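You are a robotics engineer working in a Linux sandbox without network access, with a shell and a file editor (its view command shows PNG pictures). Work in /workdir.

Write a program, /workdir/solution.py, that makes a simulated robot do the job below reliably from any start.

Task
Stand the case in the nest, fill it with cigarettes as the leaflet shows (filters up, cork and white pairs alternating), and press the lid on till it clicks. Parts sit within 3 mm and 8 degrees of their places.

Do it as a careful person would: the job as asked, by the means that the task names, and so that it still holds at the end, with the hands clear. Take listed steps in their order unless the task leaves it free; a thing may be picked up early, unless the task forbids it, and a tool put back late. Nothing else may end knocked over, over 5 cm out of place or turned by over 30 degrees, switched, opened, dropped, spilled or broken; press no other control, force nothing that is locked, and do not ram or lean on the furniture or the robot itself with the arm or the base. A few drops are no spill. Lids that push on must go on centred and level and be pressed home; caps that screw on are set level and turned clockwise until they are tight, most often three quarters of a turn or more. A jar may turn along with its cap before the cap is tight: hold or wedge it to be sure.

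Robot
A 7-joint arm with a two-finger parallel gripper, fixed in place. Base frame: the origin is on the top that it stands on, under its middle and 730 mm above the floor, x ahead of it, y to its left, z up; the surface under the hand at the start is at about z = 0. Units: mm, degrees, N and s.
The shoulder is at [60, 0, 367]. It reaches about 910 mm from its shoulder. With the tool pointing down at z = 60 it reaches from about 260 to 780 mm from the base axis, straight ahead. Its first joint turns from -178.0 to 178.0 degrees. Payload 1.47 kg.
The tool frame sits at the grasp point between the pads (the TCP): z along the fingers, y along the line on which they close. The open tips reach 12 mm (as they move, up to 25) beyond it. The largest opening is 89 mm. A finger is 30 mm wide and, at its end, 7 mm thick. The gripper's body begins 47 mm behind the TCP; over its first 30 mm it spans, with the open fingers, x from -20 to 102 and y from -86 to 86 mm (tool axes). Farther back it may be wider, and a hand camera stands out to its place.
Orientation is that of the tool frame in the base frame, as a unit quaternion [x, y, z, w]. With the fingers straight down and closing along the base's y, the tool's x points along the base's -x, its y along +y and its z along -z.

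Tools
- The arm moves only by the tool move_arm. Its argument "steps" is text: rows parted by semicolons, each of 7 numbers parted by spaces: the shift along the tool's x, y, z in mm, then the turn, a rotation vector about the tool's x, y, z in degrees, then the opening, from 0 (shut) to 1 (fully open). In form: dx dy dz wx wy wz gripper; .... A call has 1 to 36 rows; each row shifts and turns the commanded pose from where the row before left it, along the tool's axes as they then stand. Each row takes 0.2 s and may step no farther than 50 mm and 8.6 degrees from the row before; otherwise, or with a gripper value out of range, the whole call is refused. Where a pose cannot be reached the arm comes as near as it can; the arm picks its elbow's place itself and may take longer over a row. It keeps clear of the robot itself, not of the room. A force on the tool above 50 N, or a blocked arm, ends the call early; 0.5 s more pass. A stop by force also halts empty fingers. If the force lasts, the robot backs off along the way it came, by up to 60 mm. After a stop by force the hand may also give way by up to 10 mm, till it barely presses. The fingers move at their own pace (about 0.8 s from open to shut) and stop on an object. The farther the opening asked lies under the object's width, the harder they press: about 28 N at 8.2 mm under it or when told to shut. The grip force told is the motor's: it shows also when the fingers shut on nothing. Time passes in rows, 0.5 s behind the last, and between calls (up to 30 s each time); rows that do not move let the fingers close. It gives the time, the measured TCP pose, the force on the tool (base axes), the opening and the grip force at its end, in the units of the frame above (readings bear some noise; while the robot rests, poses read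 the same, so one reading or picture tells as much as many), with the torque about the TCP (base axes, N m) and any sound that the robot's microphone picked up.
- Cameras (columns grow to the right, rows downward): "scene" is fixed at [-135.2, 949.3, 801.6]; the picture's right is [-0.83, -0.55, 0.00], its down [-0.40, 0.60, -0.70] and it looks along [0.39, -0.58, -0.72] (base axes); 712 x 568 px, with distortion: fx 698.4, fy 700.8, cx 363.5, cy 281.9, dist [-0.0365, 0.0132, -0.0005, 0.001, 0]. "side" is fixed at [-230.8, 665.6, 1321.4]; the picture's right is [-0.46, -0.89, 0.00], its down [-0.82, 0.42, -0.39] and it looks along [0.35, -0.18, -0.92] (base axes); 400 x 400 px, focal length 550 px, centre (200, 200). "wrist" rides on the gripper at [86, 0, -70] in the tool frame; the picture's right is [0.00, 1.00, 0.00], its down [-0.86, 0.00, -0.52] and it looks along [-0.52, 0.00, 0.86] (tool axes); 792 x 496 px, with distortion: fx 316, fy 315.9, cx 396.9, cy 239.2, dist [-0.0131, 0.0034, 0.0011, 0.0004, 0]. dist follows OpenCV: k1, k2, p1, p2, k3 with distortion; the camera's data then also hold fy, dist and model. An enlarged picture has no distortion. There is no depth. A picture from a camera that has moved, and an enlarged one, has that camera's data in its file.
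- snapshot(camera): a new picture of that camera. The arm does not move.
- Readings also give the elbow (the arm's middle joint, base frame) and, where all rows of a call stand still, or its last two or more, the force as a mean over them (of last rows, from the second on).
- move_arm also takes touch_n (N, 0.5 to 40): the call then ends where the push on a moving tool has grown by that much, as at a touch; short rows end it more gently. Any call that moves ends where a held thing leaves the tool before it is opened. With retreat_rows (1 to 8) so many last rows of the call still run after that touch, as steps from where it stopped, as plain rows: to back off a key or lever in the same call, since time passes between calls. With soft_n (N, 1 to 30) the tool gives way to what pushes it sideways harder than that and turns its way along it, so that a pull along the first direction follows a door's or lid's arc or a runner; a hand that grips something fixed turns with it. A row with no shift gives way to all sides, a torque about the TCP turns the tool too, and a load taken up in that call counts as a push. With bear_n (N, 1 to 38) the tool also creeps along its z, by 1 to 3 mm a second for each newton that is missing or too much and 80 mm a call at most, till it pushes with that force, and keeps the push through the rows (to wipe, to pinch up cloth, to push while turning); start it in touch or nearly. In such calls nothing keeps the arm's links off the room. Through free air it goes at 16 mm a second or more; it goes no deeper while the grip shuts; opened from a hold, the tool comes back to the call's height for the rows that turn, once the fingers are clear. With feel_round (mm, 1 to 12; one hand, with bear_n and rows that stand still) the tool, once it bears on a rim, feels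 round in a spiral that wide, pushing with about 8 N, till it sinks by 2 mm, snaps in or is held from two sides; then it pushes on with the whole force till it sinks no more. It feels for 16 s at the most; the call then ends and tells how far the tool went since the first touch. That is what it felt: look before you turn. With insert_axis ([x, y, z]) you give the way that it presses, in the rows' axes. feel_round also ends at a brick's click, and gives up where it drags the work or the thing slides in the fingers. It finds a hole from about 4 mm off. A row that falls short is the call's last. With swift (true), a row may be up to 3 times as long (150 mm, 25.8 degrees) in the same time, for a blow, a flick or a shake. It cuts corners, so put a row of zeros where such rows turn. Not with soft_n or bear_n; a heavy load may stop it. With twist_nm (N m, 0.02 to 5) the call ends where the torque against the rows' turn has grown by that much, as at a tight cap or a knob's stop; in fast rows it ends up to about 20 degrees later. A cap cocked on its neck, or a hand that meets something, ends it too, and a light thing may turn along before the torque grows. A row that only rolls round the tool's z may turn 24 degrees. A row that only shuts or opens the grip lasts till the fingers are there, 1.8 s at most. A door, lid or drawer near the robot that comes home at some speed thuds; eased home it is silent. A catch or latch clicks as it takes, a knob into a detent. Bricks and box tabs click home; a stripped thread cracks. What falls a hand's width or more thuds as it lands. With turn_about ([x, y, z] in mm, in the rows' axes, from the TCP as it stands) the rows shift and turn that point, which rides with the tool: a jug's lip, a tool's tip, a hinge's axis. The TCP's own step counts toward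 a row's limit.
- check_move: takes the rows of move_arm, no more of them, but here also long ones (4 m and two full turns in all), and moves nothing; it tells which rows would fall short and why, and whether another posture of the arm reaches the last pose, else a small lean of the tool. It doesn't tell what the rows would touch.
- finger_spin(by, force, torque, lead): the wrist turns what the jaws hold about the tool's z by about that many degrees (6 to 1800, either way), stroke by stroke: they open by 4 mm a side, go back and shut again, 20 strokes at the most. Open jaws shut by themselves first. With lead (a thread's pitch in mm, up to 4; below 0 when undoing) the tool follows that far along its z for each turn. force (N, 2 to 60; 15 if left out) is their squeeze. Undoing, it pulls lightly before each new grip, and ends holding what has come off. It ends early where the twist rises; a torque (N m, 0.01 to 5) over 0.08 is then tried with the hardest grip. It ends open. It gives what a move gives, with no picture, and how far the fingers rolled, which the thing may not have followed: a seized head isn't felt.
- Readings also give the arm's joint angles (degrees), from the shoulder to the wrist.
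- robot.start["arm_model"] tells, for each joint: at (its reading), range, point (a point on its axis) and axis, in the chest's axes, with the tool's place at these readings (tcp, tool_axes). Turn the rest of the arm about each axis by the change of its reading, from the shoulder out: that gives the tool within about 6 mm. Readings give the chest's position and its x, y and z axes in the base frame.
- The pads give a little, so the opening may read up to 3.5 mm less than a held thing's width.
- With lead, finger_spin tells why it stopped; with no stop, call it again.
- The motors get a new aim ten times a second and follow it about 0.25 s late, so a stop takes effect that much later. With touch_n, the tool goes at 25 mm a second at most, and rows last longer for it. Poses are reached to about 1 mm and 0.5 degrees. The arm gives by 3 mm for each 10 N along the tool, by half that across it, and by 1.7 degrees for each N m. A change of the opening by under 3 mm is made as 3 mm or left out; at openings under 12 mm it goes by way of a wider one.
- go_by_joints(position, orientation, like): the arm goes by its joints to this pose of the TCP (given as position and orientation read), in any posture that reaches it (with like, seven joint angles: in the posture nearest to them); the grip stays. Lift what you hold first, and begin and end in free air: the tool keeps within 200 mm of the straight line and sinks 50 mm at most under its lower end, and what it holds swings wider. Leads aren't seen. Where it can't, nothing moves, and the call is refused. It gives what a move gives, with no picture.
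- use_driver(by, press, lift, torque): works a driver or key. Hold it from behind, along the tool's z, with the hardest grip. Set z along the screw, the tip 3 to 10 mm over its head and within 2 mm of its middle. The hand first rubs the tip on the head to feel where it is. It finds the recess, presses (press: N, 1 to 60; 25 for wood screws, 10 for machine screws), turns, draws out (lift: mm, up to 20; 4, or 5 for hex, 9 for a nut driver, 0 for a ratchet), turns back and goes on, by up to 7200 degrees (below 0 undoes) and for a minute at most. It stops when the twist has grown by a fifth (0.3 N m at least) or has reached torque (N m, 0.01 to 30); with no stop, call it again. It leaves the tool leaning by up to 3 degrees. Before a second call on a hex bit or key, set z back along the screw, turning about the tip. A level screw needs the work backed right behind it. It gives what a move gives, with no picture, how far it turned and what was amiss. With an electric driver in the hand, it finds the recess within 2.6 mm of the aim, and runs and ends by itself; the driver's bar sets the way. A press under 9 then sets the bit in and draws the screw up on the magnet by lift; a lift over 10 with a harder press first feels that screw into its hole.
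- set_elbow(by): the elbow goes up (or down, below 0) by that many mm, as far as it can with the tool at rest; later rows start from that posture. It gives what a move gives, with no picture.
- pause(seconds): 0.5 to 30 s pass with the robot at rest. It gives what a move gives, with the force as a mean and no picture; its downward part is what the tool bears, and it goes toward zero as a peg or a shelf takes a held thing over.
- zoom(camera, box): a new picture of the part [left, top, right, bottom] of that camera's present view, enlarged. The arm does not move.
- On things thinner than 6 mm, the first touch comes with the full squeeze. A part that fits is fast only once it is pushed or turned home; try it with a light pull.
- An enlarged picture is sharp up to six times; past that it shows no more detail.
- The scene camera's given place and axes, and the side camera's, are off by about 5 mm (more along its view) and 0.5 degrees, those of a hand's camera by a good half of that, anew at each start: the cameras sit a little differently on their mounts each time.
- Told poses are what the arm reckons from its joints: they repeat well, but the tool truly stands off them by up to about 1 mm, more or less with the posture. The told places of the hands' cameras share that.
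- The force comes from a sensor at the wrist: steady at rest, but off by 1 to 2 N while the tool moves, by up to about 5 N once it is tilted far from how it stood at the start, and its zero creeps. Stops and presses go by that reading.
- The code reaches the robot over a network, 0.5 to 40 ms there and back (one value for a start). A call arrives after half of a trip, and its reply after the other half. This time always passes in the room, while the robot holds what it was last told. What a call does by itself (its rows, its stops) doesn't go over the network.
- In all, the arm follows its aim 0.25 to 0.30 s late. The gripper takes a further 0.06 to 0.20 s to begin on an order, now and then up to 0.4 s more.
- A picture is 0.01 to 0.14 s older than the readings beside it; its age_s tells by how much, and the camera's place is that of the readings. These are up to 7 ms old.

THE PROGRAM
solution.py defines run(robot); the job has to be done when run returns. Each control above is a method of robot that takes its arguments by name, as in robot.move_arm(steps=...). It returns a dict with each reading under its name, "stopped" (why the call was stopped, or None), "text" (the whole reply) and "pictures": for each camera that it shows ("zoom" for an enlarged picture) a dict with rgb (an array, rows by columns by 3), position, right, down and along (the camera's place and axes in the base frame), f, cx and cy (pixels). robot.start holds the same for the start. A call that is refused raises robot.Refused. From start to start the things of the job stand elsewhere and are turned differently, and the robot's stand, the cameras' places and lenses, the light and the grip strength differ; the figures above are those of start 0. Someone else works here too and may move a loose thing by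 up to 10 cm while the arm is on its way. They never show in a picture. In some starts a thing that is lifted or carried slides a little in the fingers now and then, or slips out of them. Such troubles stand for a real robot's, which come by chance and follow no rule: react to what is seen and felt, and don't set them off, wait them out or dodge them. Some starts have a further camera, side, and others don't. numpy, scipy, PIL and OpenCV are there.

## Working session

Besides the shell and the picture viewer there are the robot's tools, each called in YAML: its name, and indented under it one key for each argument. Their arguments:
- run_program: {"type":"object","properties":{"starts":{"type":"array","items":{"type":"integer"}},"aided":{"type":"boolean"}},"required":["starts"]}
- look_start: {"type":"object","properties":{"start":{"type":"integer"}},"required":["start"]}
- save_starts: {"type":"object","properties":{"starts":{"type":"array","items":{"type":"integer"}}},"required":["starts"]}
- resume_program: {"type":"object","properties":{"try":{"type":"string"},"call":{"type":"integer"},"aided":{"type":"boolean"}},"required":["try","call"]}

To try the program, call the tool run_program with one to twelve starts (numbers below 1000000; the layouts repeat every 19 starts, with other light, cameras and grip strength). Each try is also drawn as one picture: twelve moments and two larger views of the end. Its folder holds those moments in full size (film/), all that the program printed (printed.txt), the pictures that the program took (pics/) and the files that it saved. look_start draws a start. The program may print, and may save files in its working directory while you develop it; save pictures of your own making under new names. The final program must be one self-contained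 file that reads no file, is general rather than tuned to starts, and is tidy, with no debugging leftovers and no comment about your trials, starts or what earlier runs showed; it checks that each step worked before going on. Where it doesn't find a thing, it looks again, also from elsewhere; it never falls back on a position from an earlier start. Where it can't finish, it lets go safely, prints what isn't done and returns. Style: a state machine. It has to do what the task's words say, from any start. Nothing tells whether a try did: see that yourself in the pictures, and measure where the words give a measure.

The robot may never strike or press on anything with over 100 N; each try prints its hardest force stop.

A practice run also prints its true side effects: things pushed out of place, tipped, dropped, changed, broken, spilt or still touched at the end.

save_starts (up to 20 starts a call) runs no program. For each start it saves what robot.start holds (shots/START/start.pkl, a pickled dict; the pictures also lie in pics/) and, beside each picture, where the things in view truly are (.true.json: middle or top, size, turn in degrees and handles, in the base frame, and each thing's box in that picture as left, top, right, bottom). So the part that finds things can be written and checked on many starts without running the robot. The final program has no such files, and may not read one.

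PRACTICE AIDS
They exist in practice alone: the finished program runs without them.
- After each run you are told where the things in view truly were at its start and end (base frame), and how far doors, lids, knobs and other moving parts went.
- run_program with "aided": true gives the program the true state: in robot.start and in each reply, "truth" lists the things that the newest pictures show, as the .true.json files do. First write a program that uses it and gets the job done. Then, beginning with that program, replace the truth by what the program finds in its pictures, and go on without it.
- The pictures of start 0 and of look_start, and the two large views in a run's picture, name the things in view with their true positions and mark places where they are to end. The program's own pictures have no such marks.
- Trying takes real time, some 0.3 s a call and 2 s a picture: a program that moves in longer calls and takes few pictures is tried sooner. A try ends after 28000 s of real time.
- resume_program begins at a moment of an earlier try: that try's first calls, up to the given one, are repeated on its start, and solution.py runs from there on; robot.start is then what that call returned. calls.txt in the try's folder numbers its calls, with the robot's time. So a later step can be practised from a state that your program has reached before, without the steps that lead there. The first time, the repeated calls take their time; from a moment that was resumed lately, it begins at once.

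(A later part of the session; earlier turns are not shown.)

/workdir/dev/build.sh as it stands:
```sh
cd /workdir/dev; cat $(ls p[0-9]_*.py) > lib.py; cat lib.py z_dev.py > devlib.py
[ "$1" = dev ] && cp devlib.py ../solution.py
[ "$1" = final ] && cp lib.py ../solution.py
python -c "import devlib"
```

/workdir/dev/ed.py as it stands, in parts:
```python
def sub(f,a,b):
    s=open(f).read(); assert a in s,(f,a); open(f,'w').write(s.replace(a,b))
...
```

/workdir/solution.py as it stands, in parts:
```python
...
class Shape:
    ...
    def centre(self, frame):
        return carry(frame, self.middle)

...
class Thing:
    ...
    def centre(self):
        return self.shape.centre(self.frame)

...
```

```bash
cd /workdir/dev && cat p7_eyes.py p8_job.py
```

```text
# ---------------------------------------------------------------- looking


class Eyes:
    """Takes pictures, and keeps the poses of the things on the bench up to date."""

    def __init__(self, robot, arm, bench, planner):
        self.robot, self.arm, self.bench, self.planner = robot, arm, bench, planner
        self.cameras = {"wrist": Camera(), "scene": Camera()}
        self.lenses = {name: View(robot.start["pictures"][name], camera) for name, camera in self.cameras.items()}
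        self.mount = inverse(arm.tool) @ self.lenses["wrist"].told

    def view(self, name, picture):
        arm = self.arm
        hand = hand_boxes(arm.width) if name == "scene" else finger_boxes(arm.width) + HAND_BODY[:1]
        blinds = [box.at(arm.tool) for box in hand]
        if name == "scene":
            links = arm.kinematics.links(arm.joints)
            blinds += [Box(ball[:3] - 0.8 * ball[3], ball[:3] + 0.8 * ball[3]) for ball in links]
        return View(picture, self.cameras[name], blinds)

    def past_load(self, view):
        """The view with what the fingers hold blanked out."""
        return view.without([box.grown(1.5) for thing in self.bench.pack(self.bench.held) for box in thing.solids()])

    def wide(self, name="wrist"):
        return self.past_load(self.view(name, self.robot.snapshot(camera=name)["pictures"][name]))

    def close(self, points, margin, name="wrist"):
        """An enlarged view of the points, with margin mm round them."""
        lens = self.lenses[name]
        eye = self.arm.tool @ self.mount @ lens.camera.offset if name == "wrist" else lens.frame
        pixels = lens.project(points, eye)
        border = margin * lens.focal / np.linalg.norm(points.mean(0) - eye[:3, 3])
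        size = lens.size * np.clip(((np.ptp(pixels, axis=0) + 2 * border) / lens.size).max(), 1 / 6, 1)
        corner = np.clip((pixels.min(0) + pixels.max(0) - size) / 2, 0, lens.size - size)
        reply = self.robot.zoom(camera=name, box=[int(value) for value in (*corner, *(corner + size))])
        return self.view(name, reply["pictures"]["zoom"])

    def visit(self, target, distance, count, turns=(-50, 50, 0, -100, 100), pitch=0):
        """Stop at up to count places from which the hand's camera sees the target."""
        held = self.bench.held
        if held:
            distance += carry(held.local, held.shape.corners)[:, 2].max()
        if self.arm.joints[6] < 0:
            turns = [-angle for angle in turns]
        if self.planner.whim:
            turns = turns + self.planner.random.uniform(-40, 40) * np.ones(len(turns))
        stops = 0
        for _ in range(2):
            for tools in self.planner.viewpoints(target, distance, turns, pitch):
                if stops < count and self.planner.go(tools, spare=22):
                    stops += 1
                    yield
            if stops:
                return
            self.planner.go_home()

    def scan(self, target):
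        """Wide views of the table round the target."""
        return [self.wide() for _ in self.visit(np.r_[target[:2], 30], 290, 2, (-45, 45, 0, -90, 90))]

    def study(self, thing, margin):
        """Enlarged views of the place where the thing is thought to be."""
        corners = np.vstack([other.corners for other in self.bench.pack(thing)])
        stops = self.visit(thing.centre, max(150, corners[:, 2].max() + 100) - thing.centre[2], 2)
        return [self.past_load(self.close(corners, margin)) for _ in stops]

    def survey(self, azimuth):
        """Wide views of the whole work place, from which the cameras' colours are learnt too."""
        views = []
        for angle in (-35, 0, 35):
            self.planner.go_home(azimuth + angle)
            views.append(self.wide())
        self.cameras["wrist"].table = table_colour(views)
        views.append(self.wide("scene"))
        self.cameras["scene"].table = table_colour(views[-1:])
        return views

    def calibrate(self):
        """Measure the nest from all sides, and with it how the hand's camera really sits."""
        nest, camera = self.bench.nest, self.cameras["wrist"]
        stops = itertools.chain(self.visit(nest.centre, 125, 3, (-110, 0, 110, -60, 60)),
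                                self.visit(nest.centre, 110, 2, (-60, 60, 0, -120, 120), pitch=22))
        views = [self.close(nest.corners, 14) for _ in stops]
        if len(views) < 3:
            raise Setback("the nest cannot be seen from enough sides")
        frame, share = fit_camera(NEST, nest.centre[:2], views)
        if share < 0.65 or match(NEST, frame, views) < 0.5:
            camera.offset = np.eye(4)
            raise Setback("the nest is not where it was seen")
        nest.frame = frame
        self.calibrate_scene()

    def calibrate_scene(self):
        """Shift the scene camera so that it sees the nest where the hand's camera does."""
        nest, camera = self.bench.nest, self.cameras["scene"]
        view = self.close(nest.corners, 35, "scene")
        seen = search(NEST, [view], [nest.centre[:2]], 9, keep=1)[0][0]
        camera.offset = inverse(view.told) @ shifted(view.frame, nest.centre - NEST.centre(seen))
        fit_edges(NEST, nest.frame, [view], FIXED, 5, camera=camera)
        camera.doubt = (1, 1, 1, 0.03, 0.03, 0.1)

    def measure_stand(self, stand):
        shape, views, others = stand.shape, self.scan(stand.centre), self.bench.obstacles(stand)
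        if not views:
            return None
        frame, share = fit = identify_stand(shape, stand.frame, views, others)
        good = share > 0.4 and merit(shape, fit, views, others) > 1.55
        return shape.nearest_twin(frame, stand.frame) if good else None

    def measure_block(self, thing):
        """The pose of the nest, the case or the lid. The last two look alike, so a poor fit is tried for the other."""
        bench, shape, views = self.bench, thing.shape, self.study(thing, 28)
        if not views:
            return None
        double = {CASE: bench.lid, LID: bench.case}.get(shape)
        others = bench.obstacles(thing, *[double] * bool(double and not double.sure))
        admits = functools.partial(bench.admits, thing)
        frame, share = fit = identify(shape, thing.frame, views, others, admits, bench.seats_near(thing))
        worth = merit(shape, fit, views, others)
        if double and not double.sure and share < 0.75:
            rival = identify(double.shape, frame, views, others, functools.partial(bench.admits, double))
            if merit(double.shape, rival, views, others) > max(1.9, worth):
                bench.settle(double, rival[0])
                return None
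        return shape.nearest_twin(frame, thing.frame) if share > 0.72 or (share > 0.55 and worth > 1.65) else None

    def measure_cigarette(self, thing):
        """The pose of a cigarette that stands in a hole near by, or lies or leans there."""
        bench, shape, views = self.bench, thing.shape, self.study(thing, 45)
        if not views:
            return None
        others, taken = bench.obstacles(thing), [box for other in bench.rivals(thing) for box in other.solids()]
        seats = sorted(bench.seats_near(thing), key=lambda seat: -match(shape, seat, views, others))
        masked = [view.without([box.grown(2) for box in taken]) for view in views]
        guesses = [thing.frame, *seats[:2], search_stick(shape, masked, thing.centre, 12)[0]]
        fits = [identify_stick(shape, guess, views, others) for guess in guesses]
        worth = functools.partial(open_merit, shape, views=views, others=others)
        fits = [fit for fit in fits if fit[1] > 0.62 and worth(fit) > 1.75 and bench.admits(thing, fit[0])]
        return max(fits, key=worth)[0] if fits else None

    def examine(self, thing, guess):
        """Look closely at the place of the guess; True if the thing is there."""
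        before, thing.frame = thing.frame, guess
        measure = self.measure_block
        if isinstance(thing.shape, Cigarette) or thing in self.bench.stands:
            measure = self.measure_stand if thing in self.bench.stands else self.measure_cigarette
        frame = measure(thing)
        if frame is None:
            thing.frame = before
        else:
            self.bench.settle(thing, frame)
        return frame is not None

    def locate(self, thing):
        """Find the thing: where it was last seen, else where its base has gone, else near by, else anywhere."""
        bench, thing.sure = self.bench, False
        racked = thing.base in bench.stands
        if not racked and self.examine(thing, thing.frame):
            return
        if thing.base:
            before = thing.frame
            self.locate(thing.base)
            if (racked or gap(before, thing.frame)[0] > 5) and self.examine(thing, thing.frame):
                return
        near, middle = thing.centre, bench.nest.centre
        everywhere = [stand.centre for stand in bench.stands] + [middle]
        for targets, area in (([near], (*near[:2], 220)), (everywhere, (*middle[:2], 600))):
            views = [view for target in targets for view in self.scan(target)] + [self.wide("scene")]
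            for guess in bench.suggestions(thing, views, area)[:3]:
                if self.examine(thing, thing.shape.nearest_twin(guess, thing.frame)):
                    return
        raise Setback(f"the {thing.shape.name} is not to be found")

    def update(self, *things):
        """Locate those of the things that are in doubt."""
        for thing in things:
            if not thing.sure:
                self.locate(thing)

    def recognise(self, thing, view, doubt, hunt, least=20):
        """Refine the pose of a thing that should be in the view.

        False if it is not there, None if fewer than least points of its outline can show."""
        views, others = [self.past_load(view)], self.bench.obstacles(thing)
        if len(visible_outline(thing.shape, thing.frame, views[0], others, False, 0)[0]) < least:
            return None
        frame, share = fit = refine(thing.shape, thing.frame, views, doubt, hunt, others)
        thing.sure = share > 0.45 and open_merit(thing.shape, fit, views, others) > 1.3
        if thing.sure:
            thing.frame = frame
        return thing.sure

    def confirm(self, thing, points, doubt, hunt):
        """Look closely at the points, and refine the pose of the thing; a setback if it is not there."""
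        if not self.recognise(thing, self.close(points, 8 + 2 * hunt), doubt, hunt):
            thing.sure = False
            raise Setback(f"the {thing.shape.name} is not where it was seen")

    def inspect(self):
        """Look at the case from two sides, and doubt each cigarette whose filter's end is missed over its cell."""
        bench, views = self.bench, self.study(self.bench.case, 12)
        bench.case.sure = any(self.recognise(bench.case, view, IN_PLACE, 2.5) for view in views)
        if not bench.case.sure:
            raise Setback("the case is not where it was seen")
        for thing in bench.filling().values():
            others = bench.obstacles(thing)
            swayed = [shifted(thing.frame, shift) for shift in itertools.product((-2, 0, 2), (-2, 0, 2), (0,))]
            thing.sure = any(min(filter_end(frame, [view], others) for view in views) >= 0 for frame in swayed)

    def align_scene(self, target, view):
        """Shift the scene camera so that it sees the target where that is. Gives the share of good edges."""
        camera, before = view.camera, view.camera.offset
        others = self.bench.obstacles(target)
        share = fit_edges(target.shape, target.frame, [self.past_load(view)], FIXED, 2.5, others, camera=camera)[1]
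        if share <= 0.55:
            camera.offset = before
        return share

    def compare(self, target):
        """Measure where the target under the held thing is, if there is one, and how that thing sits in the fingers.

        False if it cannot be made out."""
        thing, others = self.bench.held, self.bench.obstacles()
        points = np.vstack([thing.corners] + ([target.solids()[-1].corners()] if target else []))
        views = [self.close(points, 8)]
        if target:
            seen = self.recognise(target, views[0], IN_PLACE, 2.5, least=60)
            scene = self.close(points, 10, "scene")
            share = self.align_scene(target, scene)
            views += [scene] * bool(share > 0.55)
            target.sure = seen or share > (0.42 if seen is None else 0.55)
            if not target.sure:
                raise Setback(f"the {target.shape.name} is not where it was seen")
        shape = thing.shape.pinched(thing.local[1, :3], self.arm.width)
        for doubt, least in ((IN_THE_FINGERS, 0.45), (FREE, 0.6)):
            frame, share = refine(shape, thing.frame, views, doubt, 5, others, backed(self.arm.tool, -15), WOBBLE / 2)
            if share > least:
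                thing.frame = frame
                return True
        return False


# ---------------------------------------------------------------- the job

PATIENCE = 14
PRESS_FORCES = (12, 18, 24, 31, 38)


class Errand:
    """A thing that is to go to a seat: a pose in the target, or in the base frame if there is no target.

    It is lined up at each of the heights over the seat, has to get within enough of the seat,
    and may fall by as much as drop if the fingers have no room to go lower."""

    def __init__(self, thing, target, seat, heights, enough, drop=0, sight=None):
        self.thing, self.target, self.seat, self.sight = thing, target, seat, sight
        self.heights, self.enough, self.drop = heights, enough, drop
        self.grasp, self.failures = None, 0

    @classmethod
    def aside(cls, thing, goal):
        """The errand of setting a thing down on the table, or a cigarette into a rack."""
        racked = isinstance(thing.shape, Cigarette) and tilt(goal) < 45
        return cls(thing, None, goal, [55], 22) if racked else cls(thing, None, goal, [40], 30)

    def over(self, height):
        return raised(self.target.frame @ self.seat if self.target else self.seat, height)

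    def tool_over(self, height):
        return self.over(height) @ inverse(self.thing.local)

    def height(self):
        """How far the thing is over its seat."""
        return self.thing.frame[2, 3] - self.over(0)[2, 3]

    def goals(self):
        return [self.over(self.drop) @ twin for twin in self.thing.shape.twins]

    def adopt(self, goal):
        """Of the seat's twins, settle on the one that goes with this goal."""
        self.seat = self.seat @ inverse(self.over(self.drop)) @ goal


class Job:
    """The state machine. Each state is a method that returns the next state.

    The main line is survey, calibrate, seat_case, fill, inspect, cover, press, finish. seat_case, fill and cover
    check their step; as long as it is not done they go by fetch, deliver (or shove) and carry_on.
    A setback leads to recover, and from there to park or put_down if the held thing cannot be delivered."""

    def __init__(self, robot):
        self.robot, self.arm, self.bench = robot, Arm(robot), Bench()
        self.planner = Planner(self.arm, self.bench)
        self.eyes = Eyes(robot, self.arm, self.bench, self.planner)
        self.errand, self.calibrated, self.inspected = None, False, False
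        self.progress = self.tries = self.presses = 0

    def run(self):
        state = self.survey
        while state and self.tries < 2 * PATIENCE:
            try:
                state = state()
            except (Setback, self.robot.Refused, ValueError) as setback:
                print(f"{state.__name__}: {setback}")
                self.tries += 1
                state = self.recover
        self.report()

    def note_progress(self, steps):
        if steps > self.progress:
            self.progress, self.tries, self.planner.whim = steps, 0, 0

    # ---- states

    def survey(self):
        """Find all things roughly."""
        bench, eyes, scene = self.bench, self.eyes, self.eyes.lenses["scene"].frame
        watched = scene[:3, 3] - scene[:3, 2] * scene[2, 3] / scene[2, 2]
        bench.things = []
        self.arm.opening = FULL_OPENING
        self.arm.slide(UP * max(0, HIGH - self.arm.tool[2, 3]))
        views = eyes.survey(bearing(watched - self.arm.kinematics.shoulder) + 20 * np.sin(2.0 * self.tries))
        stands = find_stands(views, (*watched[:2], 800))
        if not stands:
            raise Setback("the stands are not to be found")
        middle = np.mean([frame[:2, 3] for frame in stands.values()], axis=0)
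        leaflet = find_leaflet(views, (*middle, 450))
        if leaflet is None:
            raise Setback("the leaflet is not to be found")
        bench.leaflet = bench.add(LEAFLET, leaflet)
        bench.stands = [bench.add(STANDS[kind], frame) for kind, frame in stands.items()]
        bench.cigarettes = [bench.add(CIGARETTES[stand.shape.kind], stand.frame @ slot, stand)
                            for stand in bench.stands for slot in stand.shape.slots]
        for stand in bench.stands:
            views += eyes.scan(stand.centre)
        found = []
        for shape in (NEST, CASE, LID):
            guesses = bench.suggestions(Thing(shape, None), views, (*middle, 550))
            if not guesses:
                raise Setback(f"the {shape.name} is not to be found")
            found.append(bench.add(shape, guesses[0]))
        bench.nest, bench.case, bench.lid = found
        bench.ground = Ground(views, bench.obstacles())
        return self.calibrate

    def calibrate(self):
        """Learn how the cameras sit, then measure the things that the hand will come near."""
        bench = self.bench
        self.eyes.calibrate()
        bench.case.sure = bench.lid.sure = False
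        for thing in (*bench.stands, bench.lid):
            self.eyes.locate(thing)
        self.calibrated = True
        return self.seat_case

    def seat_case(self):
        bench = self.bench
        self.eyes.update(bench.nest, bench.case)
        if bench.sits(bench.case):
            return self.fill
        self.errand = Errand(bench.case, bench.nest, CASE_SEAT, [58, 33], 10)
        return self.fetch

    def fill(self):
        bench, shoulder = self.bench, self.arm.kinematics.shoulder
        self.eyes.update(*bench.stands, *bench.cigarettes)
        filling = bench.filling()
        self.note_progress(1 + len(filling))
        empty = [cell for cell in CELLS if cell not in filling]
        if not empty:
            return self.cover if self.inspected else self.inspect
        self.inspected = False
        mouths = {cell: carry(bench.case.frame @ cell_seat(*cell), UP * (CASE_HEIGHT - CASE_FLOOR + 1))
                  for cell in empty if cell[0] == empty[0][0]}
        cell = min(mouths, key=lambda cell: np.linalg.norm(mouths[cell] - shoulder))
        spare = [thing for thing in bench.cigarettes
                 if thing.shape.kind == CELLS[cell] and thing not in filling.values()]
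        spare.sort(key=lambda thing: (thing.snags, thing.base in bench.stands, np.linalg.norm(thing.centre - shoulder)))
        self.errand = Errand(spare[0], bench.case, cell_seat(*cell), [114, 76], 54, drop=41, sight=mouths[cell])
        return self.fetch

    def inspect(self):
        """Before the lid hides them: see that all cigarettes stand in their cells with their filters up."""
        self.eyes.inspect()
        self.inspected = len(self.bench.filling()) == len(CELLS)
        if not self.inspected:
            raise Setback("a cell lacks its cigarette")
        return self.cover

    def cover(self):
        bench = self.bench
        self.eyes.locate(bench.lid)
        if bench.sits(bench.lid) and self.presses >= (1 if self.arm.clicks else 3):
            return self.finish
        if bench.sits(bench.lid, 9.5, 8) and self.presses < 3:
            return self.press
        self.errand = Errand(bench.lid, bench.case, LID_SEAT, [80, 54], 6)
        return self.fetch

    def press(self):
        """Press on the middle of the lid with the shut fingers, harder and harder till it clicks."""
        arm, lid = self.arm, self.bench.lid
        above = carry(lid.frame, UP * LID_HEIGHT) + UP * (finger_reach(0) + 15)
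        tools = [pose(hand_axes(bearing(lid.frame[:3, 0]) + angle), above) for angle in range(0, 360, 90)]
        arm.open_to(0)
        self.travel(*sorted(tools[::2], key=self.planner.strain), *tools[1::2])
        if arm.slide(-UP * 22, 2.5, touch_n=4):
            raise Setback("the fingers did not meet the lid")
        self.presses += 1
        for force in PRESS_FORCES:
            arm.follow([arm.aim] * 8, bear_n=force)
            if arm.clicks:
                break
        arm.slide(UP * 60)
        arm.open_to(FULL_OPENING)
        return self.cover

    def finish(self):
        """Get the hand well clear."""
        self.arm.slide(UP * max(0, 300 - self.arm.tool[2, 3]))

    def carry_on(self):
        """With empty fingers: go through the steps from the first, unless too many tries have failed."""
        if self.tries > PATIENCE:
            return self.finish
        return self.seat_case if self.calibrated else self.survey

    def fetch(self):
        """Pick up the errand's thing. If no grasp serves for its seat, it is to be set down in a handier way first."""
        errand, thing = self.errand, self.errand.thing
        self.tries += 1
        plan = self.planner.choose(thing, errand.goals(), errand.sight)
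        if plan:
            errand.adopt(plan[1])
        else:
            options = itertools.product((False, True), self.planner.waystations(thing))
            plan = next(filter(None, (self.planner.choose(thing, goals, skew=skew) for skew, goals in options)), None)
            if not plan:
                return self.shove
            errand = self.errand = Errand.aside(thing, plan[1])
        errand.grasp = plan[0]
        self.pick(thing, errand.grasp)
        self.arm.clicks = self.presses = 0
        return self.deliver

    def shove(self):
        """The errand's thing cannot be taken where it lies. If it is a cigarette, push it into the open."""
        arm, thing = self.arm, self.errand.thing
        stroke = isinstance(thing.shape, Cigarette) and thing.base is None and self.planner.stroke(thing)
        if not stroke:
            thing.sure, thing.snags = False, thing.snags + 1
            raise Setback(f"the {thing.shape.name} cannot be taken")
        start, end = stroke
        arm.opening = 0
        self.travel(backed(start, APPROACH / 2))
        arm.follow(line(arm.aim, start, 5) + line(start, end, 5), touch_n=4)
        thing.frame, thing.sure = shifted(thing.frame, (arm.tool - start)[:3, 3] * (1, 1, 0)), False
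        arm.slide(-arm.tool[:3, 2] * APPROACH)
        return self.carry_on

    def deliver(self):
        """Bring the held thing into its seat and let go."""
        bench, errand, thing = self.bench, self.errand, self.errand.thing
        self.lower()
        self.let_go()
        if errand.target is bench.case and isinstance(thing.shape, Cigarette):
            thing.put(errand.over(0), bench.case)
            self.eyes.confirm(thing, np.vstack([thing.corners[1::2], bench.case.solids()[-1].corners()]), IN_A_CELL, 2)
        return self.carry_on

    def recover(self):
        """Get the hand clear and go on from what the setback has left."""
        arm, bench, errand, thing = self.arm, self.bench, self.errand, self.bench.held
        self.planner.whim += 2
        if thing and not arm.holding:
            thing.put(raised(thing.frame, -thing.corners[:, 2].min()))
            bench.held, thing.sure = None, False
        arm.slide(UP * np.clip(280 - arm.tool[2, 3], 0, 60), 15)
        if not bench.held:
            return self.carry_on
        errand.failures += 1
        if errand.target and errand.failures <= 2:
            self.eyes.update(errand.target)
            goal = self.planner.placing(errand.goals(), errand.grasp)
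            if goal is not None and (errand.target is bench.nest or bench.sits(bench.case)):
                errand.adopt(goal)
                return self.deliver
        return self.park

    def park(self):
        """Set the held thing down, to begin with it anew."""
        errand, thing = self.errand, self.errand.thing
        for goals in self.planner.waystations(thing) if errand.failures <= 4 else ():
            goal = self.planner.placing(goals, errand.grasp)
            if goal is not None:
                self.errand = Errand.aside(thing, goal)
                self.errand.grasp, self.errand.failures = errand.grasp, errand.failures
                return self.deliver
        return self.put_down

    def put_down(self):
        """Lower the held thing where it is till it touches, and let go."""
        self.arm.slide(-UP * self.bench.held.corners[:, 2].min(), 4, touch_n=3)
        self.let_go()
        return self.carry_on

    def report(self):
        """Print what is not done."""
        bench, undone = self.bench, []
        if not (self.calibrated and bench.sits(bench.case)):
            undone.append("the case is not in the nest")
        missing = len(CELLS) - (len(bench.filling()) if self.calibrated else 0)
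        if missing:
            undone.append(f"{missing} of the cells have no cigarette of their kind")
        if not (self.calibrated and bench.sits(bench.lid) and self.arm.clicks):
            undone.append("the lid has not clicked home")
        print("Not done: " + "; ".join(undone) if undone else "Done: the case is filled and shut.")

    # ---- handling

    def travel(self, *goals):
        """Go to the first of the goals to which there is a free way."""
        if not self.planner.go(goals):
            self.planner.go_home()
            if not self.planner.go(goals):
                raise Setback("there is no free way")

    def pick(self, thing, grasp):
        arm, bench, shape, rise = self.arm, self.bench, thing.shape, thing.rise
        arm.opening = grasp.opening
        self.travel(backed(thing.frame @ grasp.tool, APPROACH))
        self.eyes.confirm(thing, thing.corners, IN_THE_RACK if thing.base in bench.stands else JUST_SEEN, 4)
        tool = thing.frame @ grasp.tool
        lined_up, near = backed(tool, APPROACH - 12), backed(tool, 3)
        arm.follow(line(arm.aim, lined_up, 5) + line(lined_up, near, 5), touch_n=5)
        arrived = gap(arm.tool, near)[0] < 2.5 and arm.move(tool)
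        if not (arrived and arm.grip(grasp.width, shape.squeeze)):
            thing.sure = False
            self.withdraw(grasp)
            raise Setback(f"the fingers {'missed' if arrived else 'met something on their way to'} the {shape.name}")
        across = arm.tool[:3, 1]
        thing.put(shifted(tool, across * (across @ (arm.tool - tool)[:3, 3])) @ inverse(grasp.held), arm)
        bench.held = thing
        if not arm.slide(UP * rise, 15):
            raise Setback(f"the {shape.name} does not come free")

    def lower(self):
        """Line the held thing up over its seat, and lower it till it touches or the fingers have no more room."""
        arm, errand = self.arm, self.errand
        self.travel(errand.tool_over(errand.heights[0]))
        for offset in (0, 1.8, -1.8, 3.2, -3.2):
            for height in errand.heights[-1 if offset else 0:]:
                self.line_up(height)
            boxes, balls = self.bench.obstacles(), sweep_balls(errand.grasp.opening, errand.grasp.width)
            ends = range(-1, errand.drop + 1, 2)
            end = next((end for end in ends if room([errand.tool_over(end)], balls, boxes) > 4), ends[-1])
            aside = offset * level(bearing(np.cross(arm.tool[:3, 1], UP)))
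            start, inside, last = (shifted(errand.tool_over(z), aside) for z in (height, height - 16, end))
            arm.follow([start] + line(start, inside, 2) + line(inside, last, 5), touch_n=4)
            if errand.thing is self.bench.lid and errand.enough <= errand.height() < 16:
                self.feel_way()
            if errand.height() < errand.enough:
                return
            arm.slide(UP * (start[2, 3] - arm.tool[2, 3]), 10)
        if errand.target:
            errand.target.sure = False
        raise Setback(f"the {errand.thing.shape.name} does not go in")

    def feel_way(self):
        """The lid rests on the case's collar: feel round till it sinks over it."""
        self.arm.follow([self.arm.aim] * 2, bear_n=9, feel_round=4, insert_axis=(-self.arm.tool[2, :3]).tolist())

    def line_up(self, height):
        """Bring the held thing to that height over its seat, and look till it is seen to be there."""
        arm, errand = self.arm, self.errand
        for _ in range(4):
            expected = errand.tool_over(height)
            free = arm.move(expected, 5, touch_n=3)
            if not free:
                arm.slide(UP * 10)
            if not self.eyes.compare(errand.target) and errand.target:
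                raise Setback(f"the {errand.thing.shape.name} cannot be made out in the fingers")
            if free and gap(expected, errand.tool_over(height))[0] < 3:
                arm.move(errand.tool_over(height))
                return
        raise Setback(f"the {errand.thing.shape.name} cannot be lined up")

    def let_go(self):
        thing, self.bench.held = self.bench.held, None
        thing.put(thing.frame)
        thing.sure = False
        self.withdraw(self.errand.grasp)

    def withdraw(self, grasp):
        self.arm.open_to(grasp.opening)
        self.arm.slide(-self.arm.tool[:3, 2] * APPROACH)


def run(robot):
    Job(robot).run()
```

```bash
cd /workdir/dev && cat p5_bench.py
```

```text
# ---------------------------------------------------------------- the bench


class Thing:
    """A thing of the job, with its pose as last seen; sure is cleared when that pose is in doubt.

    It moves along with its base, which is the thing that it stands in, or the arm.
    snags counts the times that no way was found to take it."""

    def __init__(self, shape, frame, base=None):
        self.shape, self.sure, self.snags = shape, True, 0
        self.put(frame, base)

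    def put(self, frame, base=None):
        self.base = base
        self.frame = frame

    @property
    def frame(self):
        return self.base.frame @ self.local if self.base else self.local

    @frame.setter
    def frame(self, frame):
        self.local = inverse(self.base.frame) @ frame if self.base else frame

    @property
    def centre(self):
        return self.shape.centre(self.frame)

    @property
    def corners(self):
        return carry(self.frame, self.shape.corners)

    @property
    def rise(self):
        """How far it has to be lifted to come free."""
        rim = self.base.corners[:, 2].max() if isinstance(self.base, Thing) else 0
        return max(50, rim + 15 - self.corners[:, 2].min())

    def solids(self):
        return self.shape.solids(self.frame)

    def rides(self, other):
        return self.base is other or (isinstance(self.base, Thing) and self.base.rides(other))


class Ground:
    """A map of the table top: how far round each spot it is bare, and how high other things are heaped."""

    def __init__(self, views, known):
        ticks = np.arange(-950, 951, 10.0)
        self.grid = np.stack(np.meshgrid(ticks, ticks, [0.0], indexing="ij"), -1)[:, :, 0]
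        witnesses = votes = 0
        for view in views:
            shown = view.shows(self.grid, blinds=[box.grown(6) for box in known])
            witnesses, votes = witnesses + shown, votes + shown * (view.sample("table", view.project(self.grid)) > 0)
        self.bare = 10 * cv2.distanceTransform(np.uint8(votes > 0), cv2.DIST_L2, 3)
        heaped = cv2.morphologyEx(np.uint8((witnesses > 0) & (votes == 0)), cv2.MORPH_OPEN, np.ones((3, 3)))
        self.heap = np.minimum(20 * cv2.distanceTransform(heaped, cv2.DIST_L2, 3), 55)

    def depth(self, points):
        """How deep the points reach into a heap."""
        cells = np.clip(np.round((points[:, :2] + 950) / 10).astype(int), 0, len(self.heap) - 1)
        return max(0, (self.heap[cells[:, 0], cells[:, 1]] - points[:, 2]).max())


class Bench:
    """All that is known about the things round the robot, and which of them is in the fingers."""

    def __init__(self):
        self.things, self.cigarettes, self.stands = [], [], []
        self.leaflet = self.nest = self.case = self.lid = self.ground = self.held = None

    def add(self, shape, frame, base=None):
        self.things.append(Thing(shape, frame, base))
        return self.things[-1]

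    def pack(self, thing):
        """The thing with all that moves along with it."""
        return [other for other in self.things if thing and (other is thing or other.rides(thing))]

    def bulk(self, thing):
        """The blocks of the thing's pack, in its own frame."""
        return [box.at(inverse(thing.frame)) for other in self.pack(thing) for box in other.solids()]

    def obstacles(self, *ignored):
        standing = [thing for thing in self.things if thing.sure or not isinstance(thing.shape, Cigarette)]
        ignored = [*ignored, *self.pack(self.held)]
        return ROBOT_STAND + [box for thing in standing if thing not in ignored for box in thing.solids()]

    def screens(self):
        """The blocks that are tall enough to hide a thing altogether."""
        return ROBOT_STAND + [box.grown(12) for box in self.leaflet.solids()]

    def rivals(self, thing):
        """The other things that are known for sure and that might be taken for this one."""
        return [other for other in self.things
                if other not in (thing, self.leaflet) and other.sure and other.shape.telltale == thing.shape.telltale]

    def suggestions(self, thing, views, area):
        """Rough poses for a thing that is sought, leaving out what is known to be something else."""
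        masks = [box.grown(3) for other in self.rivals(thing) for box in other.solids()]
        if not isinstance(thing.shape, Cigarette):
            return suggest(thing.shape, [view.without(masks) for view in views], area, self.screens())
        views = [view.without(masks + self.leaflet.solids()[:1]) for view in views]
        found = stick_candidates(thing.shape, views, area, self.screens())
        found += [polish(thing.shape, seat, judge_of(thing.shape, views), IN_THE_RACK) for _, seat in self.seats(thing)]
        return distinct(thing.shape, [fit for fit in found if self.admits(thing, fit[0])], views, 0.3)

    def seats(self, thing):
        """The free places that the thing can sit in, each as the thing that has it and as a pose."""
        seats = {CASE: [(self.nest, CASE_SEAT)], LID: [(self.case, LID_SEAT)]}.get(thing.shape, [])
        if isinstance(thing.shape, Cigarette):
            seats = [(self.case, cell_seat(*cell)) for cell in CELLS]
            seats += [(stand, slot) for stand in self.stands for slot in stand.shape.slots]
        seats = [(base, base.frame @ seat) for base, seat in seats]
        return [(base, seat) for base, seat in seats
                if all(gap(seat, other.frame)[0] > 6 for other in self.rivals(thing))]

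    def seats_near(self, thing):
        return [seat for _, seat in self.seats(thing) if np.linalg.norm(seat[:2, 3] - thing.centre[:2]) < 70]

    def settle(self, thing, frame):
        """Note where a thing has been seen, and with that what it sits in."""
        thing.put(frame)
        thing.sure = True
        for base, seat in self.seats(thing):
            if enters(thing.shape, frame, seat):
                thing.put(frame, base)
        if thing is self.case and self.sits(thing):
            thing.frame = levelled(frame, CASE_HEIGHT)

    def admits(self, thing, frame):
        """Whether the thing can be in that pose: it may stand in a seat, but it cannot lie inside anything else."""
        holders = [base for base, seat in self.seats(thing)
                   if any(enters(thing.shape, frame @ end, seat) for end in (np.eye(4), END_FOR_END))]
        nested = self.pack(thing) + [other for other, holder in itertools.product(self.things, holders)
                                     if other is holder or holder.rides(other)]
        others = [other for other in self.things if other.sure and other not in nested]
        if isinstance(thing.shape, Cigarette):
            axis = carry(frame, STATIONS[:, None] * UP)
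            solids = ROBOT_STAND + [box for other in others for box in other.solids()]
            return all(box.distance(axis).min() > -7 and box.distance(axis).mean() > 3 for box in solids)
        solids = [box for other in others if other not in self.cigarettes for box in other.solids()]
        return all(box.distance(thing.shape.centre(frame)) > 6 for box in solids)

    def sits(self, thing, within=5, slant=5):
        """Whether the case or the lid is in its seat, less than within above it and leaning by less than slant."""
        errors = [seat_error(thing.frame, seat) for base, seat in self.seats(thing) if base is thing.base]
        return any(above < within and leaning < slant for _, above, leaning in errors)

    def filling(self):
        """The cigarettes that are down in a cell of their kind, by cell."""
        inside = [thing for thing in self.cigarettes if thing.sure and thing.base is self.case]
        return {cell: thing for thing, (cell, kind) in itertools.product(inside, CELLS.items())
                if thing.shape.kind == kind and np.less(seat_error(thing.local, cell_seat(*cell))[:2], (5, 3.5)).all()}

    def free_spots(self, shoulder, thing, count=3):
        """Bare places within easy reach where the thing can be set down."""
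        grid = self.ground.grid.reshape(-1, 3)
        radius = np.linalg.norm(grid[:, :2] - shoulder[:2], axis=1)
        handy = (radius > 330) & (radius < 640)
        grid, radius, bare = grid[handy], radius[handy], self.ground.bare.ravel()[handy]
        spare = np.min([box.distance(grid) for box in self.obstacles(thing)] + [bare + 10], axis=0)
        detour = np.linalg.norm(grid - self.nest.centre, axis=1)
        worth = np.minimum(spare, 120) - 0.2 * np.abs(radius - 480) - 0.03 * detour
        worth[spare < thing.shape.radius + 12] = -np.inf
        spots = []
        while len(spots) < count and worth.max() > -np.inf:
            spots.append(grid[worth.argmax()])
            worth[np.linalg.norm(grid - spots[-1], axis=1) < 80] = -np.inf
        return spots


def seat_error(frame, seat):
    """How far a pose is from a seat: sideways, upwards, and in the angle of its upright axis."""
    frame = inverse(seat) @ frame
    return np.hypot(*frame[:2, 3]), frame[2, 3], tilt(frame)


def enters(shape, frame, seat):
    """Whether a thing in that pose is in the seat, be it only part of the way."""
    aside, above, leaning = seat_error(frame, seat)
    return aside < 5 and -5 < above < 28 and leaning < (6 if isinstance(shape, Cigarette) else 12)


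def around(place, by):
    return [place + by * np.array(corner) for corner in itertools.product((-1, 1), repeat=2)]


def find_stands(views, area):
    """The poses of the two stands, by kind; empty where they are not both seen."""
    places = likely_places(views, "wood", 15, 150, area, 4)
    found = [[search(shape, views, around(place, 20), 14, keep=2)[0] for place in places] for shape in STANDS.values()]
    pairs = [pair for pair in itertools.product(*found) if gap(pair[0][0], pair[1][0])[0] > 150]
    best = max(pairs, key=lambda pair: pair[0][1] + pair[1][1], default=())
    stands = {kind: frame for kind, (frame, _) in zip(STANDS, best) if paint_match(STANDS[kind], frame, views) > 0.42}
    return stands if len(stands) == len(STANDS) else {}


def identify_stand(shape, guess, views, others):
    """The pose of a stand in the neighbourhood of the guess that fits the views best, with its share of good edges."""
    places = [guess[:2, 3], *likely_places(views, "wood", 15, 150, (*guess[:2, 3], 150), 2)]
    fits = search(shape, views, [near for place in places for near in around(place, 20)], 14, keep=5)
    for hunt, twins in ((12, [np.eye(4)]), (4, Shape.twins)):
        fits = [fit_edges(shape, frame @ twin, views, ON_THE_TABLE, hunt, others, wobble=2 * WOBBLE)
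                for frame, _ in fits for twin in twins]
    return max(fits, key=lambda fit: merit(shape, fit, views, others))


def find_leaflet(views, area):
    places = [near for place in likely_places(views, "paper", 100, 250, area, 2) for near in around(place, 45)]
    found = search(LEAFLET, views, places, 28, keep=3)
    return next((frame for frame, _ in found if paint_match(LEAFLET, frame, views) > 0.45), None)


def distinct(shape, found, views, least):
    """Of scored poses, the best one at each place, if it matches the views that well; the best come first."""
    kept = []
    for frame, _ in sorted(found, key=lambda result: -result[1]):
        apart = all(np.linalg.norm(shape.centre(frame) - shape.centre(other)) > 25 for other in kept)
        if apart and match(shape, frame, views) > least:
            kept.append(frame)
    return kept


def suggest(shape, views, area, blinds):
    """Rough poses of a loose thing, one for each place where the views may show it."""
    paint, height, size = shape.telltale
    places = likely_places(views, paint, height, size, area, 8, blinds)
    found = [search(shape, views, around(place, 20) if size > 120 else [place], 11, shape.floors, keep=1)[0]
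             for place in places]
    return distinct(shape, found, views, 0.15)


def stick_candidates(shape, views, area, blinds):
    """Scored poses of a cigarette that may lie or lean anywhere, on the table or on another thing."""
    return [search_stick(shape, views, np.r_[place, height], 5)
            for height, count in ((4, 8), (15, 4), (30, 3), (50, 2), (90, 2), (118, 1))
            for place in likely_places(views, "streak", height, 22, area, count, blinds)]
```

```bash
cd /workdir/dev && grep -n "def identify\b" -A32 p4_vision.py; grep -n "^def merit" -B2 -A22 p4_vision.py; grep -n "^def search" -A30 p4_vision.py | head -80
```

```text
533:def identify(shape, guess, views, others, admits, seats=()):
534-    """The pose of a case, lid or nest near the guess that fits close views best, with its share of good edges.
535-
536-    admits tells whether a pose is possible at all."""
537-    doubt = FREE if isinstance(shape, Packet) else ON_THE_TABLE
538-    starts = [guess, *seats]
539-    for frame, _ in search(shape, views, [shape.centre(guess)[:2]], 7, shape.floors, keep=3):
540-        rest = max(shape.rests, key=lambda rest: abs(rest[2, :3] @ frame[2, :3]) + 0.1 * rest[2, 2] * frame[2, 2])
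541-        flat = pose(turn_onto(frame[:3, :3] @ rest[2, :3] * np.sign(rest[2, :3] @ frame[2, :3]), UP) @ frame[:3, :3])
542-        flats = [shape.resting(flat, *shape.centre(frame)[:2], 0, floor) for floor in set(shape.floors)]
543-        starts.append(frame)
544-        starts += [polish(shape, start, judge_of(shape, views), (3, 3, 0, 0, 0, 3), rounds=5)[0] for start in flats]
545-    starts = [fit_edges(shape, start, views, doubt, 5, others, wobble=WOBBLE)[0] for start in starts]
546-    fits = [fit_edges(shape, start, views, doubt, 2, others, wobble=WOBBLE) for start in starts]
547-    fits = [(frame, share * admits(frame)) for frame, share in fits]
548-    return max(fits, key=lambda fit: merit(shape, fit, views, others))
549-
550-
551-def ring_strength(frame, views, others):
552-    """How clearly the views show the gold ring that a white cigarette has where its filter begins."""
553-    heights, total = np.arange(-10, 10, 0.2), 0.0
554-    for view in views:
555-        eye = carry(inverse(frame), view.frame[:3, 3])
556-        lines = [level(bearing(eye) + angle) * CIGARETTE_WIDTH / 2 for angle in (-30, -15, 0, 15, 30)]
557-        points = carry(frame, np.array(lines)[:, None] + UP * (CIGARETTE_LENGTH - FILTER_LENGTH + heights[:, None]))
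558-        if view.shows(points[2], blinds=others).mean() > 0.7:
559-            blueness = view.sample("blueness", view.project(points)).mean(0)
560-            total += np.median(blueness) - blueness[np.abs(heights) < 4].min()
561-    return total
562-
563-
564-def identify_stick(shape, guess, views, others):
565-    """The pose of a cigarette near the guess that fits close views best, with its share of good edges."""
474-
475-
476:def merit(shape, fit, views, others):
477-    """How good a fit is, which is a pose and its share of good edges: 3 at the most."""
478-    return 2 * fit[1] + match(shape, fit[0], views, others)
479-
480-
481-def open_merit(shape, fit, views, others):
482-    """The merit of a fit for a thing that is out of the fingers' shade, where a filter's end has to show white."""
483-    flaw = min(0, filter_end(fit[0], views, others)) if isinstance(shape, Cigarette) else 0
484-    return merit(shape, fit, views, others) + flaw
485-
486-
487-def refine(shape, frame, views, doubt, hunt, others, about=None, wobble=0):
488-    """Fit a pose to the edges: as it is, as the paints would have it, and from where edges beckon.
489-
490-    Gives the best fit and its share of good edges, which is cut the more, the farther the fit lies beyond the doubt."""
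491-    def fit_from(start, reach):
492-        fitted, share = fit_edges(shape, start, views, doubt, reach, others, about, wobble=wobble)
493-        move = inverse(about) @ fitted @ inverse(frame) @ about
494-        surprise = np.r_[move[:3, 3], turn_vector(move[:3, :3])] / np.maximum(doubt, 1)
495-        return fitted, share - 0.06 * np.log1p(surprise @ surprise)
496-
497-    about = pose(place=shape.centre(frame)) if about is None else about
498-    painted = polish(shape, frame, judge_of(shape, views), 2 * np.array(doubt), about=about, count=160)[0]
295:def search(shape, views, places, stride, floors=(0, 0), rests=None, keep=4):
296-    """Poses of the shape near the places that fit the paints, best first, each with its score."""
297-    loose = floors[1] > floors[0]
298-    shifts = stride * np.array(list(itertools.product((-1, 0, 1), (-1, 0, 1), (0,))))
299-    starts = []
300-    for place, rest in itertools.product(places, rests or shape.rests):
301-        turned = [shape.resting(rest, *place, yaw, np.mean(floors)) for yaw in range(0, 360, 15)]
302-        frames = [shifted(frame, shift) for frame in turned for shift in shifts]
303-        scores = paint_score(shape, frames, views).reshape(2, -1)
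304-        starts += [(half.max(), frames[k * len(half) + half.argmax()]) for k, half in enumerate(scores)]
305-    spread = np.array([0.7 * stride, 0.7 * stride, 4 * loose, 5 * loose, 5 * loose, 8])
306-    starts.sort(key=lambda start: -start[0])
307-    found = [polish(shape, frame, judge_of(shape, views), spread, floors) for _, frame in starts[:2 * keep]]
308-    return sorted(found, key=lambda result: -result[1])[:keep]
309-
310-
311:def search_stick(shape, views, place, scatter):
312-    """The pose of a cigarette that passes near the place and fits the views best, with its score.
313-
314-    A crowd of guesses, each a middle and a way from there to the filter's end, is bred by differential evolution."""
315-    def scored(sticks):
316-        sticks[:, 3:] *= half / np.linalg.norm(sticks[:, 3:], axis=1, keepdims=True)
317-        sticks[:, 2] = np.maximum(sticks[:, 2], np.abs(sticks[:, 5]) + 2)
318-        frames = np.tile(np.eye(4), (len(sticks), 1, 1))
319-        frames[:, :3, 2], frames[:, :3, 3] = sticks[:, 3:] / half, sticks[:, :3] - sticks[:, 3:]
320-        return score(shape, frames, views)
321-
322-    random, half, crowd = np.random.default_rng(0), CIGARETTE_LENGTH / 2, 120
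323-    ways = Rotation.random(2500, random).apply(UP * half)
324-    ways[::2, 2] = 0
325-    middles = place + random.normal(0, scatter, ways.shape) + ways * random.uniform(-0.8, 0.8, (len(ways), 1))
326-    sticks = np.c_[middles, ways]
327-    scores = scored(sticks)
328-    for _ in range(50):
329-        best = np.argsort(-scores)[:crowd]
330-        sticks, scores = sticks[best], scores[best]
331-        leaders = sticks[random.integers(crowd // 5, size=crowd)]
332-        pull = leaders - sticks + random.permutation(sticks) - random.permutation(sticks)
333-        young = sticks + 0.6 * pull + random.normal(0, 0.4, sticks.shape)
334-        young[::8, 3:] *= -1
335-        rivals = scored(young)
336-        sticks[rivals > scores], scores = young[rivals > scores], np.maximum(scores, rivals)
337-    middle, way = np.split(sticks[scores.argmax()], 2)
338-    return pose(turn_onto(UP, way / half), middle - way), scores.max()
339-
340-
341-def visible_outline(shape, frame, view, others, rough, margin):
```

```bash
cd /workdir/dev && cat z_dev.py | head -150; ls ../; ls ../tries 2>/dev/null | tail -10
```

```text
# ================= DEV ONLY
import pickle, time, builtins, traceback
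np.set_printoptions(linewidth=200,precision=1,suppress=True)
LOG=[]; REC=[]; CTX={}
def log(*a):
    LOG.append(f"[{len(REC)-1}] "+' '.join(str(x) for x in a))
    if not CTX.get('replay'): open('log.txt','a').write(LOG[-1]+'\n')
def keep(n,k,r):
    REC.append(n)
    if 'truth' in r: CTX['truth']=r['truth']
    if not CTX.get('replay'):
        with open('rec.pkl','ab') as f: pickle.dump((n,k,{**r,'pictures':{a:{**p,'rgb':cv2.imencode('.png',p['rgb'])[1]} for a,p in (r.get('pictures') or {}).items()}}),f)
DROPS={}   # name -> (chance per carry, most)
def sabotage(k):
    job=CTX.get('job'); held=job and job.arm.holding and job.bench.held
    if not held or set(k)!={'steps'}: return False
    name=held.shape.name.split()[-1]; p,most=DROPS.get(name,(0,0)); rows=k['steps'].split('; ')
    rnd=CTX.setdefault('rnd',np.random.default_rng(int(job.robot.start['pictures']['scene']['rgb'].sum())))
    if len(rows)<4 or CTX.get(name,0)>=most or rnd.random()>p/2: return False
    CTX[name]=CTX.get(name,0)+1; g=float(rows[0].split()[-1]); r=int(rnd.integers(2,len(rows)+1))
    k['steps']='; '.join(rows[:min(r,28)]+[f'0 0 0 0 0 0 {min(1,g+0.2):.3f}']*5+[f'0 0 0 0 0 0 {g:.3f}']*3)
    return True
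class Rec:
    def __init__(s,robot): s.r=robot; s.start=robot.start; s.Refused=robot.Refused; keep('start',{},robot.start)
    def __getattr__(s,n):
        def f(**k):
            drop=n=='move_arm' and sabotage(k)
            try:
                r=getattr(s.r,n)(**k)
                if drop: r={**r,'stopped':'DELIBERATE DROP'}
            except s.Refused as e: keep(n,k,{'refused':str(e)}); log('REFUSED',n,e); raise
            keep(n,k,r)
            if r.get('stopped') or r.get('heard'): log('  REPLY',n,(r['stopped'] or '').replace('the force on the tool changed by as much as was asked','touch').split('; the commanded')[0][:160],r.get('position'),'|',r.get('heard'), r.get('contact_force'),r.get('width'))
            return r
        return f
def truth_err(shape,frame):
    T=CTX.get('truth')
    if T is None: return ''
    T=T['things'] if isinstance(T,dict) else T
    key={'case':'cigarette case','lid':'case lid','nest':'packing nest'}.get(shape.name,shape.name.replace(' stand',' tip stand').replace(' cig','-tipped cig'))
    c=[t for t in T if t['name']==key and 'centre' in t]
    if not c: return ''
    t=min(c,key=lambda t:np.linalg.norm(shape.centre(frame)-t['centre']))
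    return f"err {shape.centre(frame)-t['centre']} tilt {t['tilt']}"
def spy(cls,name,after):
    old=getattr(cls,name)
    def f(self,*a,**k):
        t0=time.process_time(); r=old(self,*a,**k); after(self,r,time.process_time()-t0,*a,**k); return r
    f.__name__=name; setattr(cls,name,f)
def desc(tag,shape,prior,fit,views,others):
    f,q=fit
    log(tag,shape.name,shape.centre(f),f'tilt {tilt(f):.1f} moved',shape.centre(f)-shape.centre(prior),f'{gap(shape.nearest_twin(f,prior),prior)[1]:.1f}deg q{q:.2f} m{match(shape,f,views,others):.2f}',truth_err(shape,f))
def pack(x):
    if isinstance(x,View): return ('view',x.index,x.name,x.camera.offset.copy(),x.camera.table,pack(x.blinds))
    if isinstance(x,Box): return ('box',x.low,x.high,x.frame)
    if isinstance(x,Shape): return ('shape',x.name)
    if isinstance(x,list): return [pack(y) for y in x]
    return x
def snap(tag,*a):
    if CTX.get('replay') and not CTX.get('snapto'): return
    with open(CTX.get('snapto','snaps.pkl'),'ab') as f: pickle.dump((len(REC)-1,tag.strip(),[pack(x) for x in a]),f)
_view=Eyes.view
def view(s,name,picture):
    v=_view(s,name,picture); v.index,v.name=len(REC)-1,name; return v
Eyes.view=view
_sug=Bench.suggestions
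def suggestions(s,thing,views,area):
    r=_sug(s,thing,views,area); snap('suggest',thing.shape,views,area,[b for o in s.rivals(thing) for b in o.solids()],s.screens(),r); return r
Bench.suggestions=suggestions
_refine=refine
def refine(shape,frame,views,doubt,hunt,others,about=None,wobble=0):
    r=_refine(shape,frame,views,doubt,hunt,others,about,wobble)
    tag={IN_THE_FINGERS:f'  held({len(views)})',IN_A_CELL:'incell',IN_THE_RACK:'racked',IN_PLACE:'  target',ON_THE_TABLE:'  target',JUST_SEEN:'confirm',FREE:'  heldfree'}.get(doubt)
    if tag: desc(tag,shape,frame,r,views,others); snap(tag,shape,frame,views,doubt,hunt,others,about,r)
    return r
_ident=identify
def identify(shape,guess,views,others,admits,seats=()):
    r=_ident(shape,guess,views,others,admits,seats); desc('identify',shape,guess,r,views,others); snap('identify',shape,guess,views,others,r); return r
_ids=identify_stick
def identify_stick(shape,guess,views,others):
    r=_ids(shape,guess,views,others); desc('idstick',shape,guess,r,views,others); snap('idstick',shape,guess,views,others,r); return r
_idst=identify_stand
def identify_stand(shape,guess,views,others):
    r=_idst(shape,guess,views,others); desc('idstand',shape,guess,r,views,others); return r
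_fit=fit_edges
def fit_edges(shape,frame,views,doubt,hunt,others=(),about=None,camera=None,wobble=0):
    r=_fit(shape,frame,views,doubt,hunt,others,about,camera,wobble)
    if camera and len(views)==1: log('  scene',shape.name,f'q{r[1]:.2f}')
    return r
_fc=fit_camera
def fit_camera(shape,place,views):
    r=_fc(shape,place,views); camera=views[0].camera
    desc('calib',shape,r[0],r,views,()); snap('calib',shape,r[0],views,r); log('  cam',camera.offset[:3,3],np.round(turn_vector(camera.offset[:3,:3])*10))
    return r
def _ch(s,r,t,thing,goals,sight=None,skew=False):
    if not r: return log('choose',thing.shape.name,len(goals),'NONE',f'{t:.1f}s')
    a,b=thing.frame@r[0].tool,r[1]@r[0].held
    log('choose',thing.shape.name,len(goals),f'w{r[0].width:.0f}/{r[0].opening:.0f} skew {gap(r[0].tool,r[0].held)[1]:.0f} lean {180-tilt(a):.0f}/{180-tilt(b):.0f} head {bearing(a[:3,0]):.0f}/{bearing(b[:3,0]):.0f} to',r[1][:3,3],f'{t:.1f}s')
spy(Planner,'choose',_ch)
spy(Bench,'suggestions',lambda s,r,t,thing,v,a:log('suggest',thing.shape.name,*[thing.shape.centre(f).round() for f in r[:4]],f'{t:.1f}s',truth_err(thing.shape,r[0]) if r else ''))
spy(Planner,'stroke',lambda s,r,t,thing:log('stroke',r and (r[0][:3,3],r[1][:3,3],round(180-tilt(r[0]))),f'{t:.1f}s'))
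spy(Eyes,'inspect',lambda s,r,t:log('inspect',len(s.bench.filling()),f'{t:.1f}s'))
spy(Arm,'untwist',lambda s,r,t,*a:log('untwist',s.joints))
spy(Job,'feel_way',lambda s,r,t:log('felt',s.arm.tool[2,3]-s.errand.tool_over(0)[2,3]))
spy(Arm,'grip',lambda s,r,t,*a:log('grip',r,s.width))
spy(Job,'lower',lambda s,r,t,*a,**k:log('lowered',s.bench.held.shape.name,s.bench.held.frame[:3,3],s.arm.force))
SHIFTS=True   # falsify beliefs, as if someone had moved a thing
_fetch=Job.fetch
def fetch(s):
    if SHIFTS:
        rnd=CTX.setdefault('rnd2',np.random.default_rng(int(s.robot.start['pictures']['scene']['rgb'].sum())+1))
        n=CTX['fetches']=CTX.get('fetches',0)+1
        plan=CTX.setdefault('shifts',{1:rnd.choice(['nest','thing']),int(rnd.integers(3,8)):'base',int(rnd.integers(9,13)):'base'})
        what=plan.get(n); t={'nest':s.bench.nest,'thing':s.errand.thing,'base':s.errand.thing.base or s.errand.thing}.get(what)
        if t:
            for _ in range(200):
                by=level(rnd.uniform(0,360))*rnd.uniform(15,100); c=t.centre
                f=shifted(pose(place=c)@flat_pose(0,0,0,rnd.uniform(-15,15))@pose(place=-c)@t.frame,by)
                pts=carry(f,np.vstack([b.skin(15) for b in t.shape.boxes]))
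                if all(b.distance(pts).min()>3 for b in s.bench.obstacles(*s.bench.pack(t))): t.frame=f; log('PRINT SHIFT',t.shape.name,by); break
    return _fetch(s)
Job.fetch=fetch
def print(*a): builtins.print(*a); log('PRINT',*a)
def run(robot):
    t0=time.process_time()
    try: CTX['job']=job=Job(Rec(robot)); job.run()
    except Exception: log(traceback.format_exc()); builtins.print(traceback.format_exc()[-600:])
    finally:
        import resource
        builtins.print(f'calls {len(REC)} cpu {time.process_time()-t0:.0f} mem {resource.getrusage(0).ru_maxrss//1000}')
dev
pics
runs
shots
solution.py
start0
```

```bash
cd /workdir/dev && cat ed.py && python - <<'E'
from ed import *
sub('p7_eyes.py','''        frame = measure(thing)
        if frame is None:
''','''        frame = measure(thing)
        if frame is not None and np.linalg.norm(thing.shape.centre(frame) - thing.centre) > 30:
            thing.frame = frame
            frame = measure(thing)
        if frame is None:
''')
sub('p7_eyes.py','''"""Look closely at the place of the guess; True if the thing is there."""''','''"""Look closely at the place of the guess, and once more if the thing shows far from it; True if it is there."""''')
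E
awk 'length>120' p*.py; sh build.sh dev; grep -n "def examine" -A18 ../solution.py
```

```text
def sub(f,a,b):
    s=open(f).read(); assert a in s,(f,a); open(f,'w').write(s.replace(a,b))
def cut(f,a,b,new):
    s=open(f).read(); i=s.index(a); j=s.index(b,i) if b else len(s); open(f,'w').write(s[:i]+new+s[j:])
1868:    def examine(self, thing, guess):
1869-        """Look closely at the place of the guess, and once more if the thing shows far from it; True if it is there."""
1870-        before, thing.frame = thing.frame, guess
1871-        measure = self.measure_block
1872-        if isinstance(thing.shape, Cigarette) or thing in self.bench.stands:
1873-            measure = self.measure_stand if thing in self.bench.stands else self.measure_cigarette
1874-        frame = measure(thing)
1875-        if frame is not None and np.linalg.norm(thing.shape.centre(frame) - thing.centre) > 30:
1876-            thing.frame = frame
1877-            frame = measure(thing)
1878-        if frame is None:
1879-            thing.frame = before
1880-        else:
1881-            self.bench.settle(thing, frame)
1882-        return frame is not None
1883-
1884-    def locate(self, thing):
1885-        """Find the thing: where it was last seen, else where its base has gone, else near by, else anywhere."""
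1886-        bench, thing.sure = self.bench, False
```

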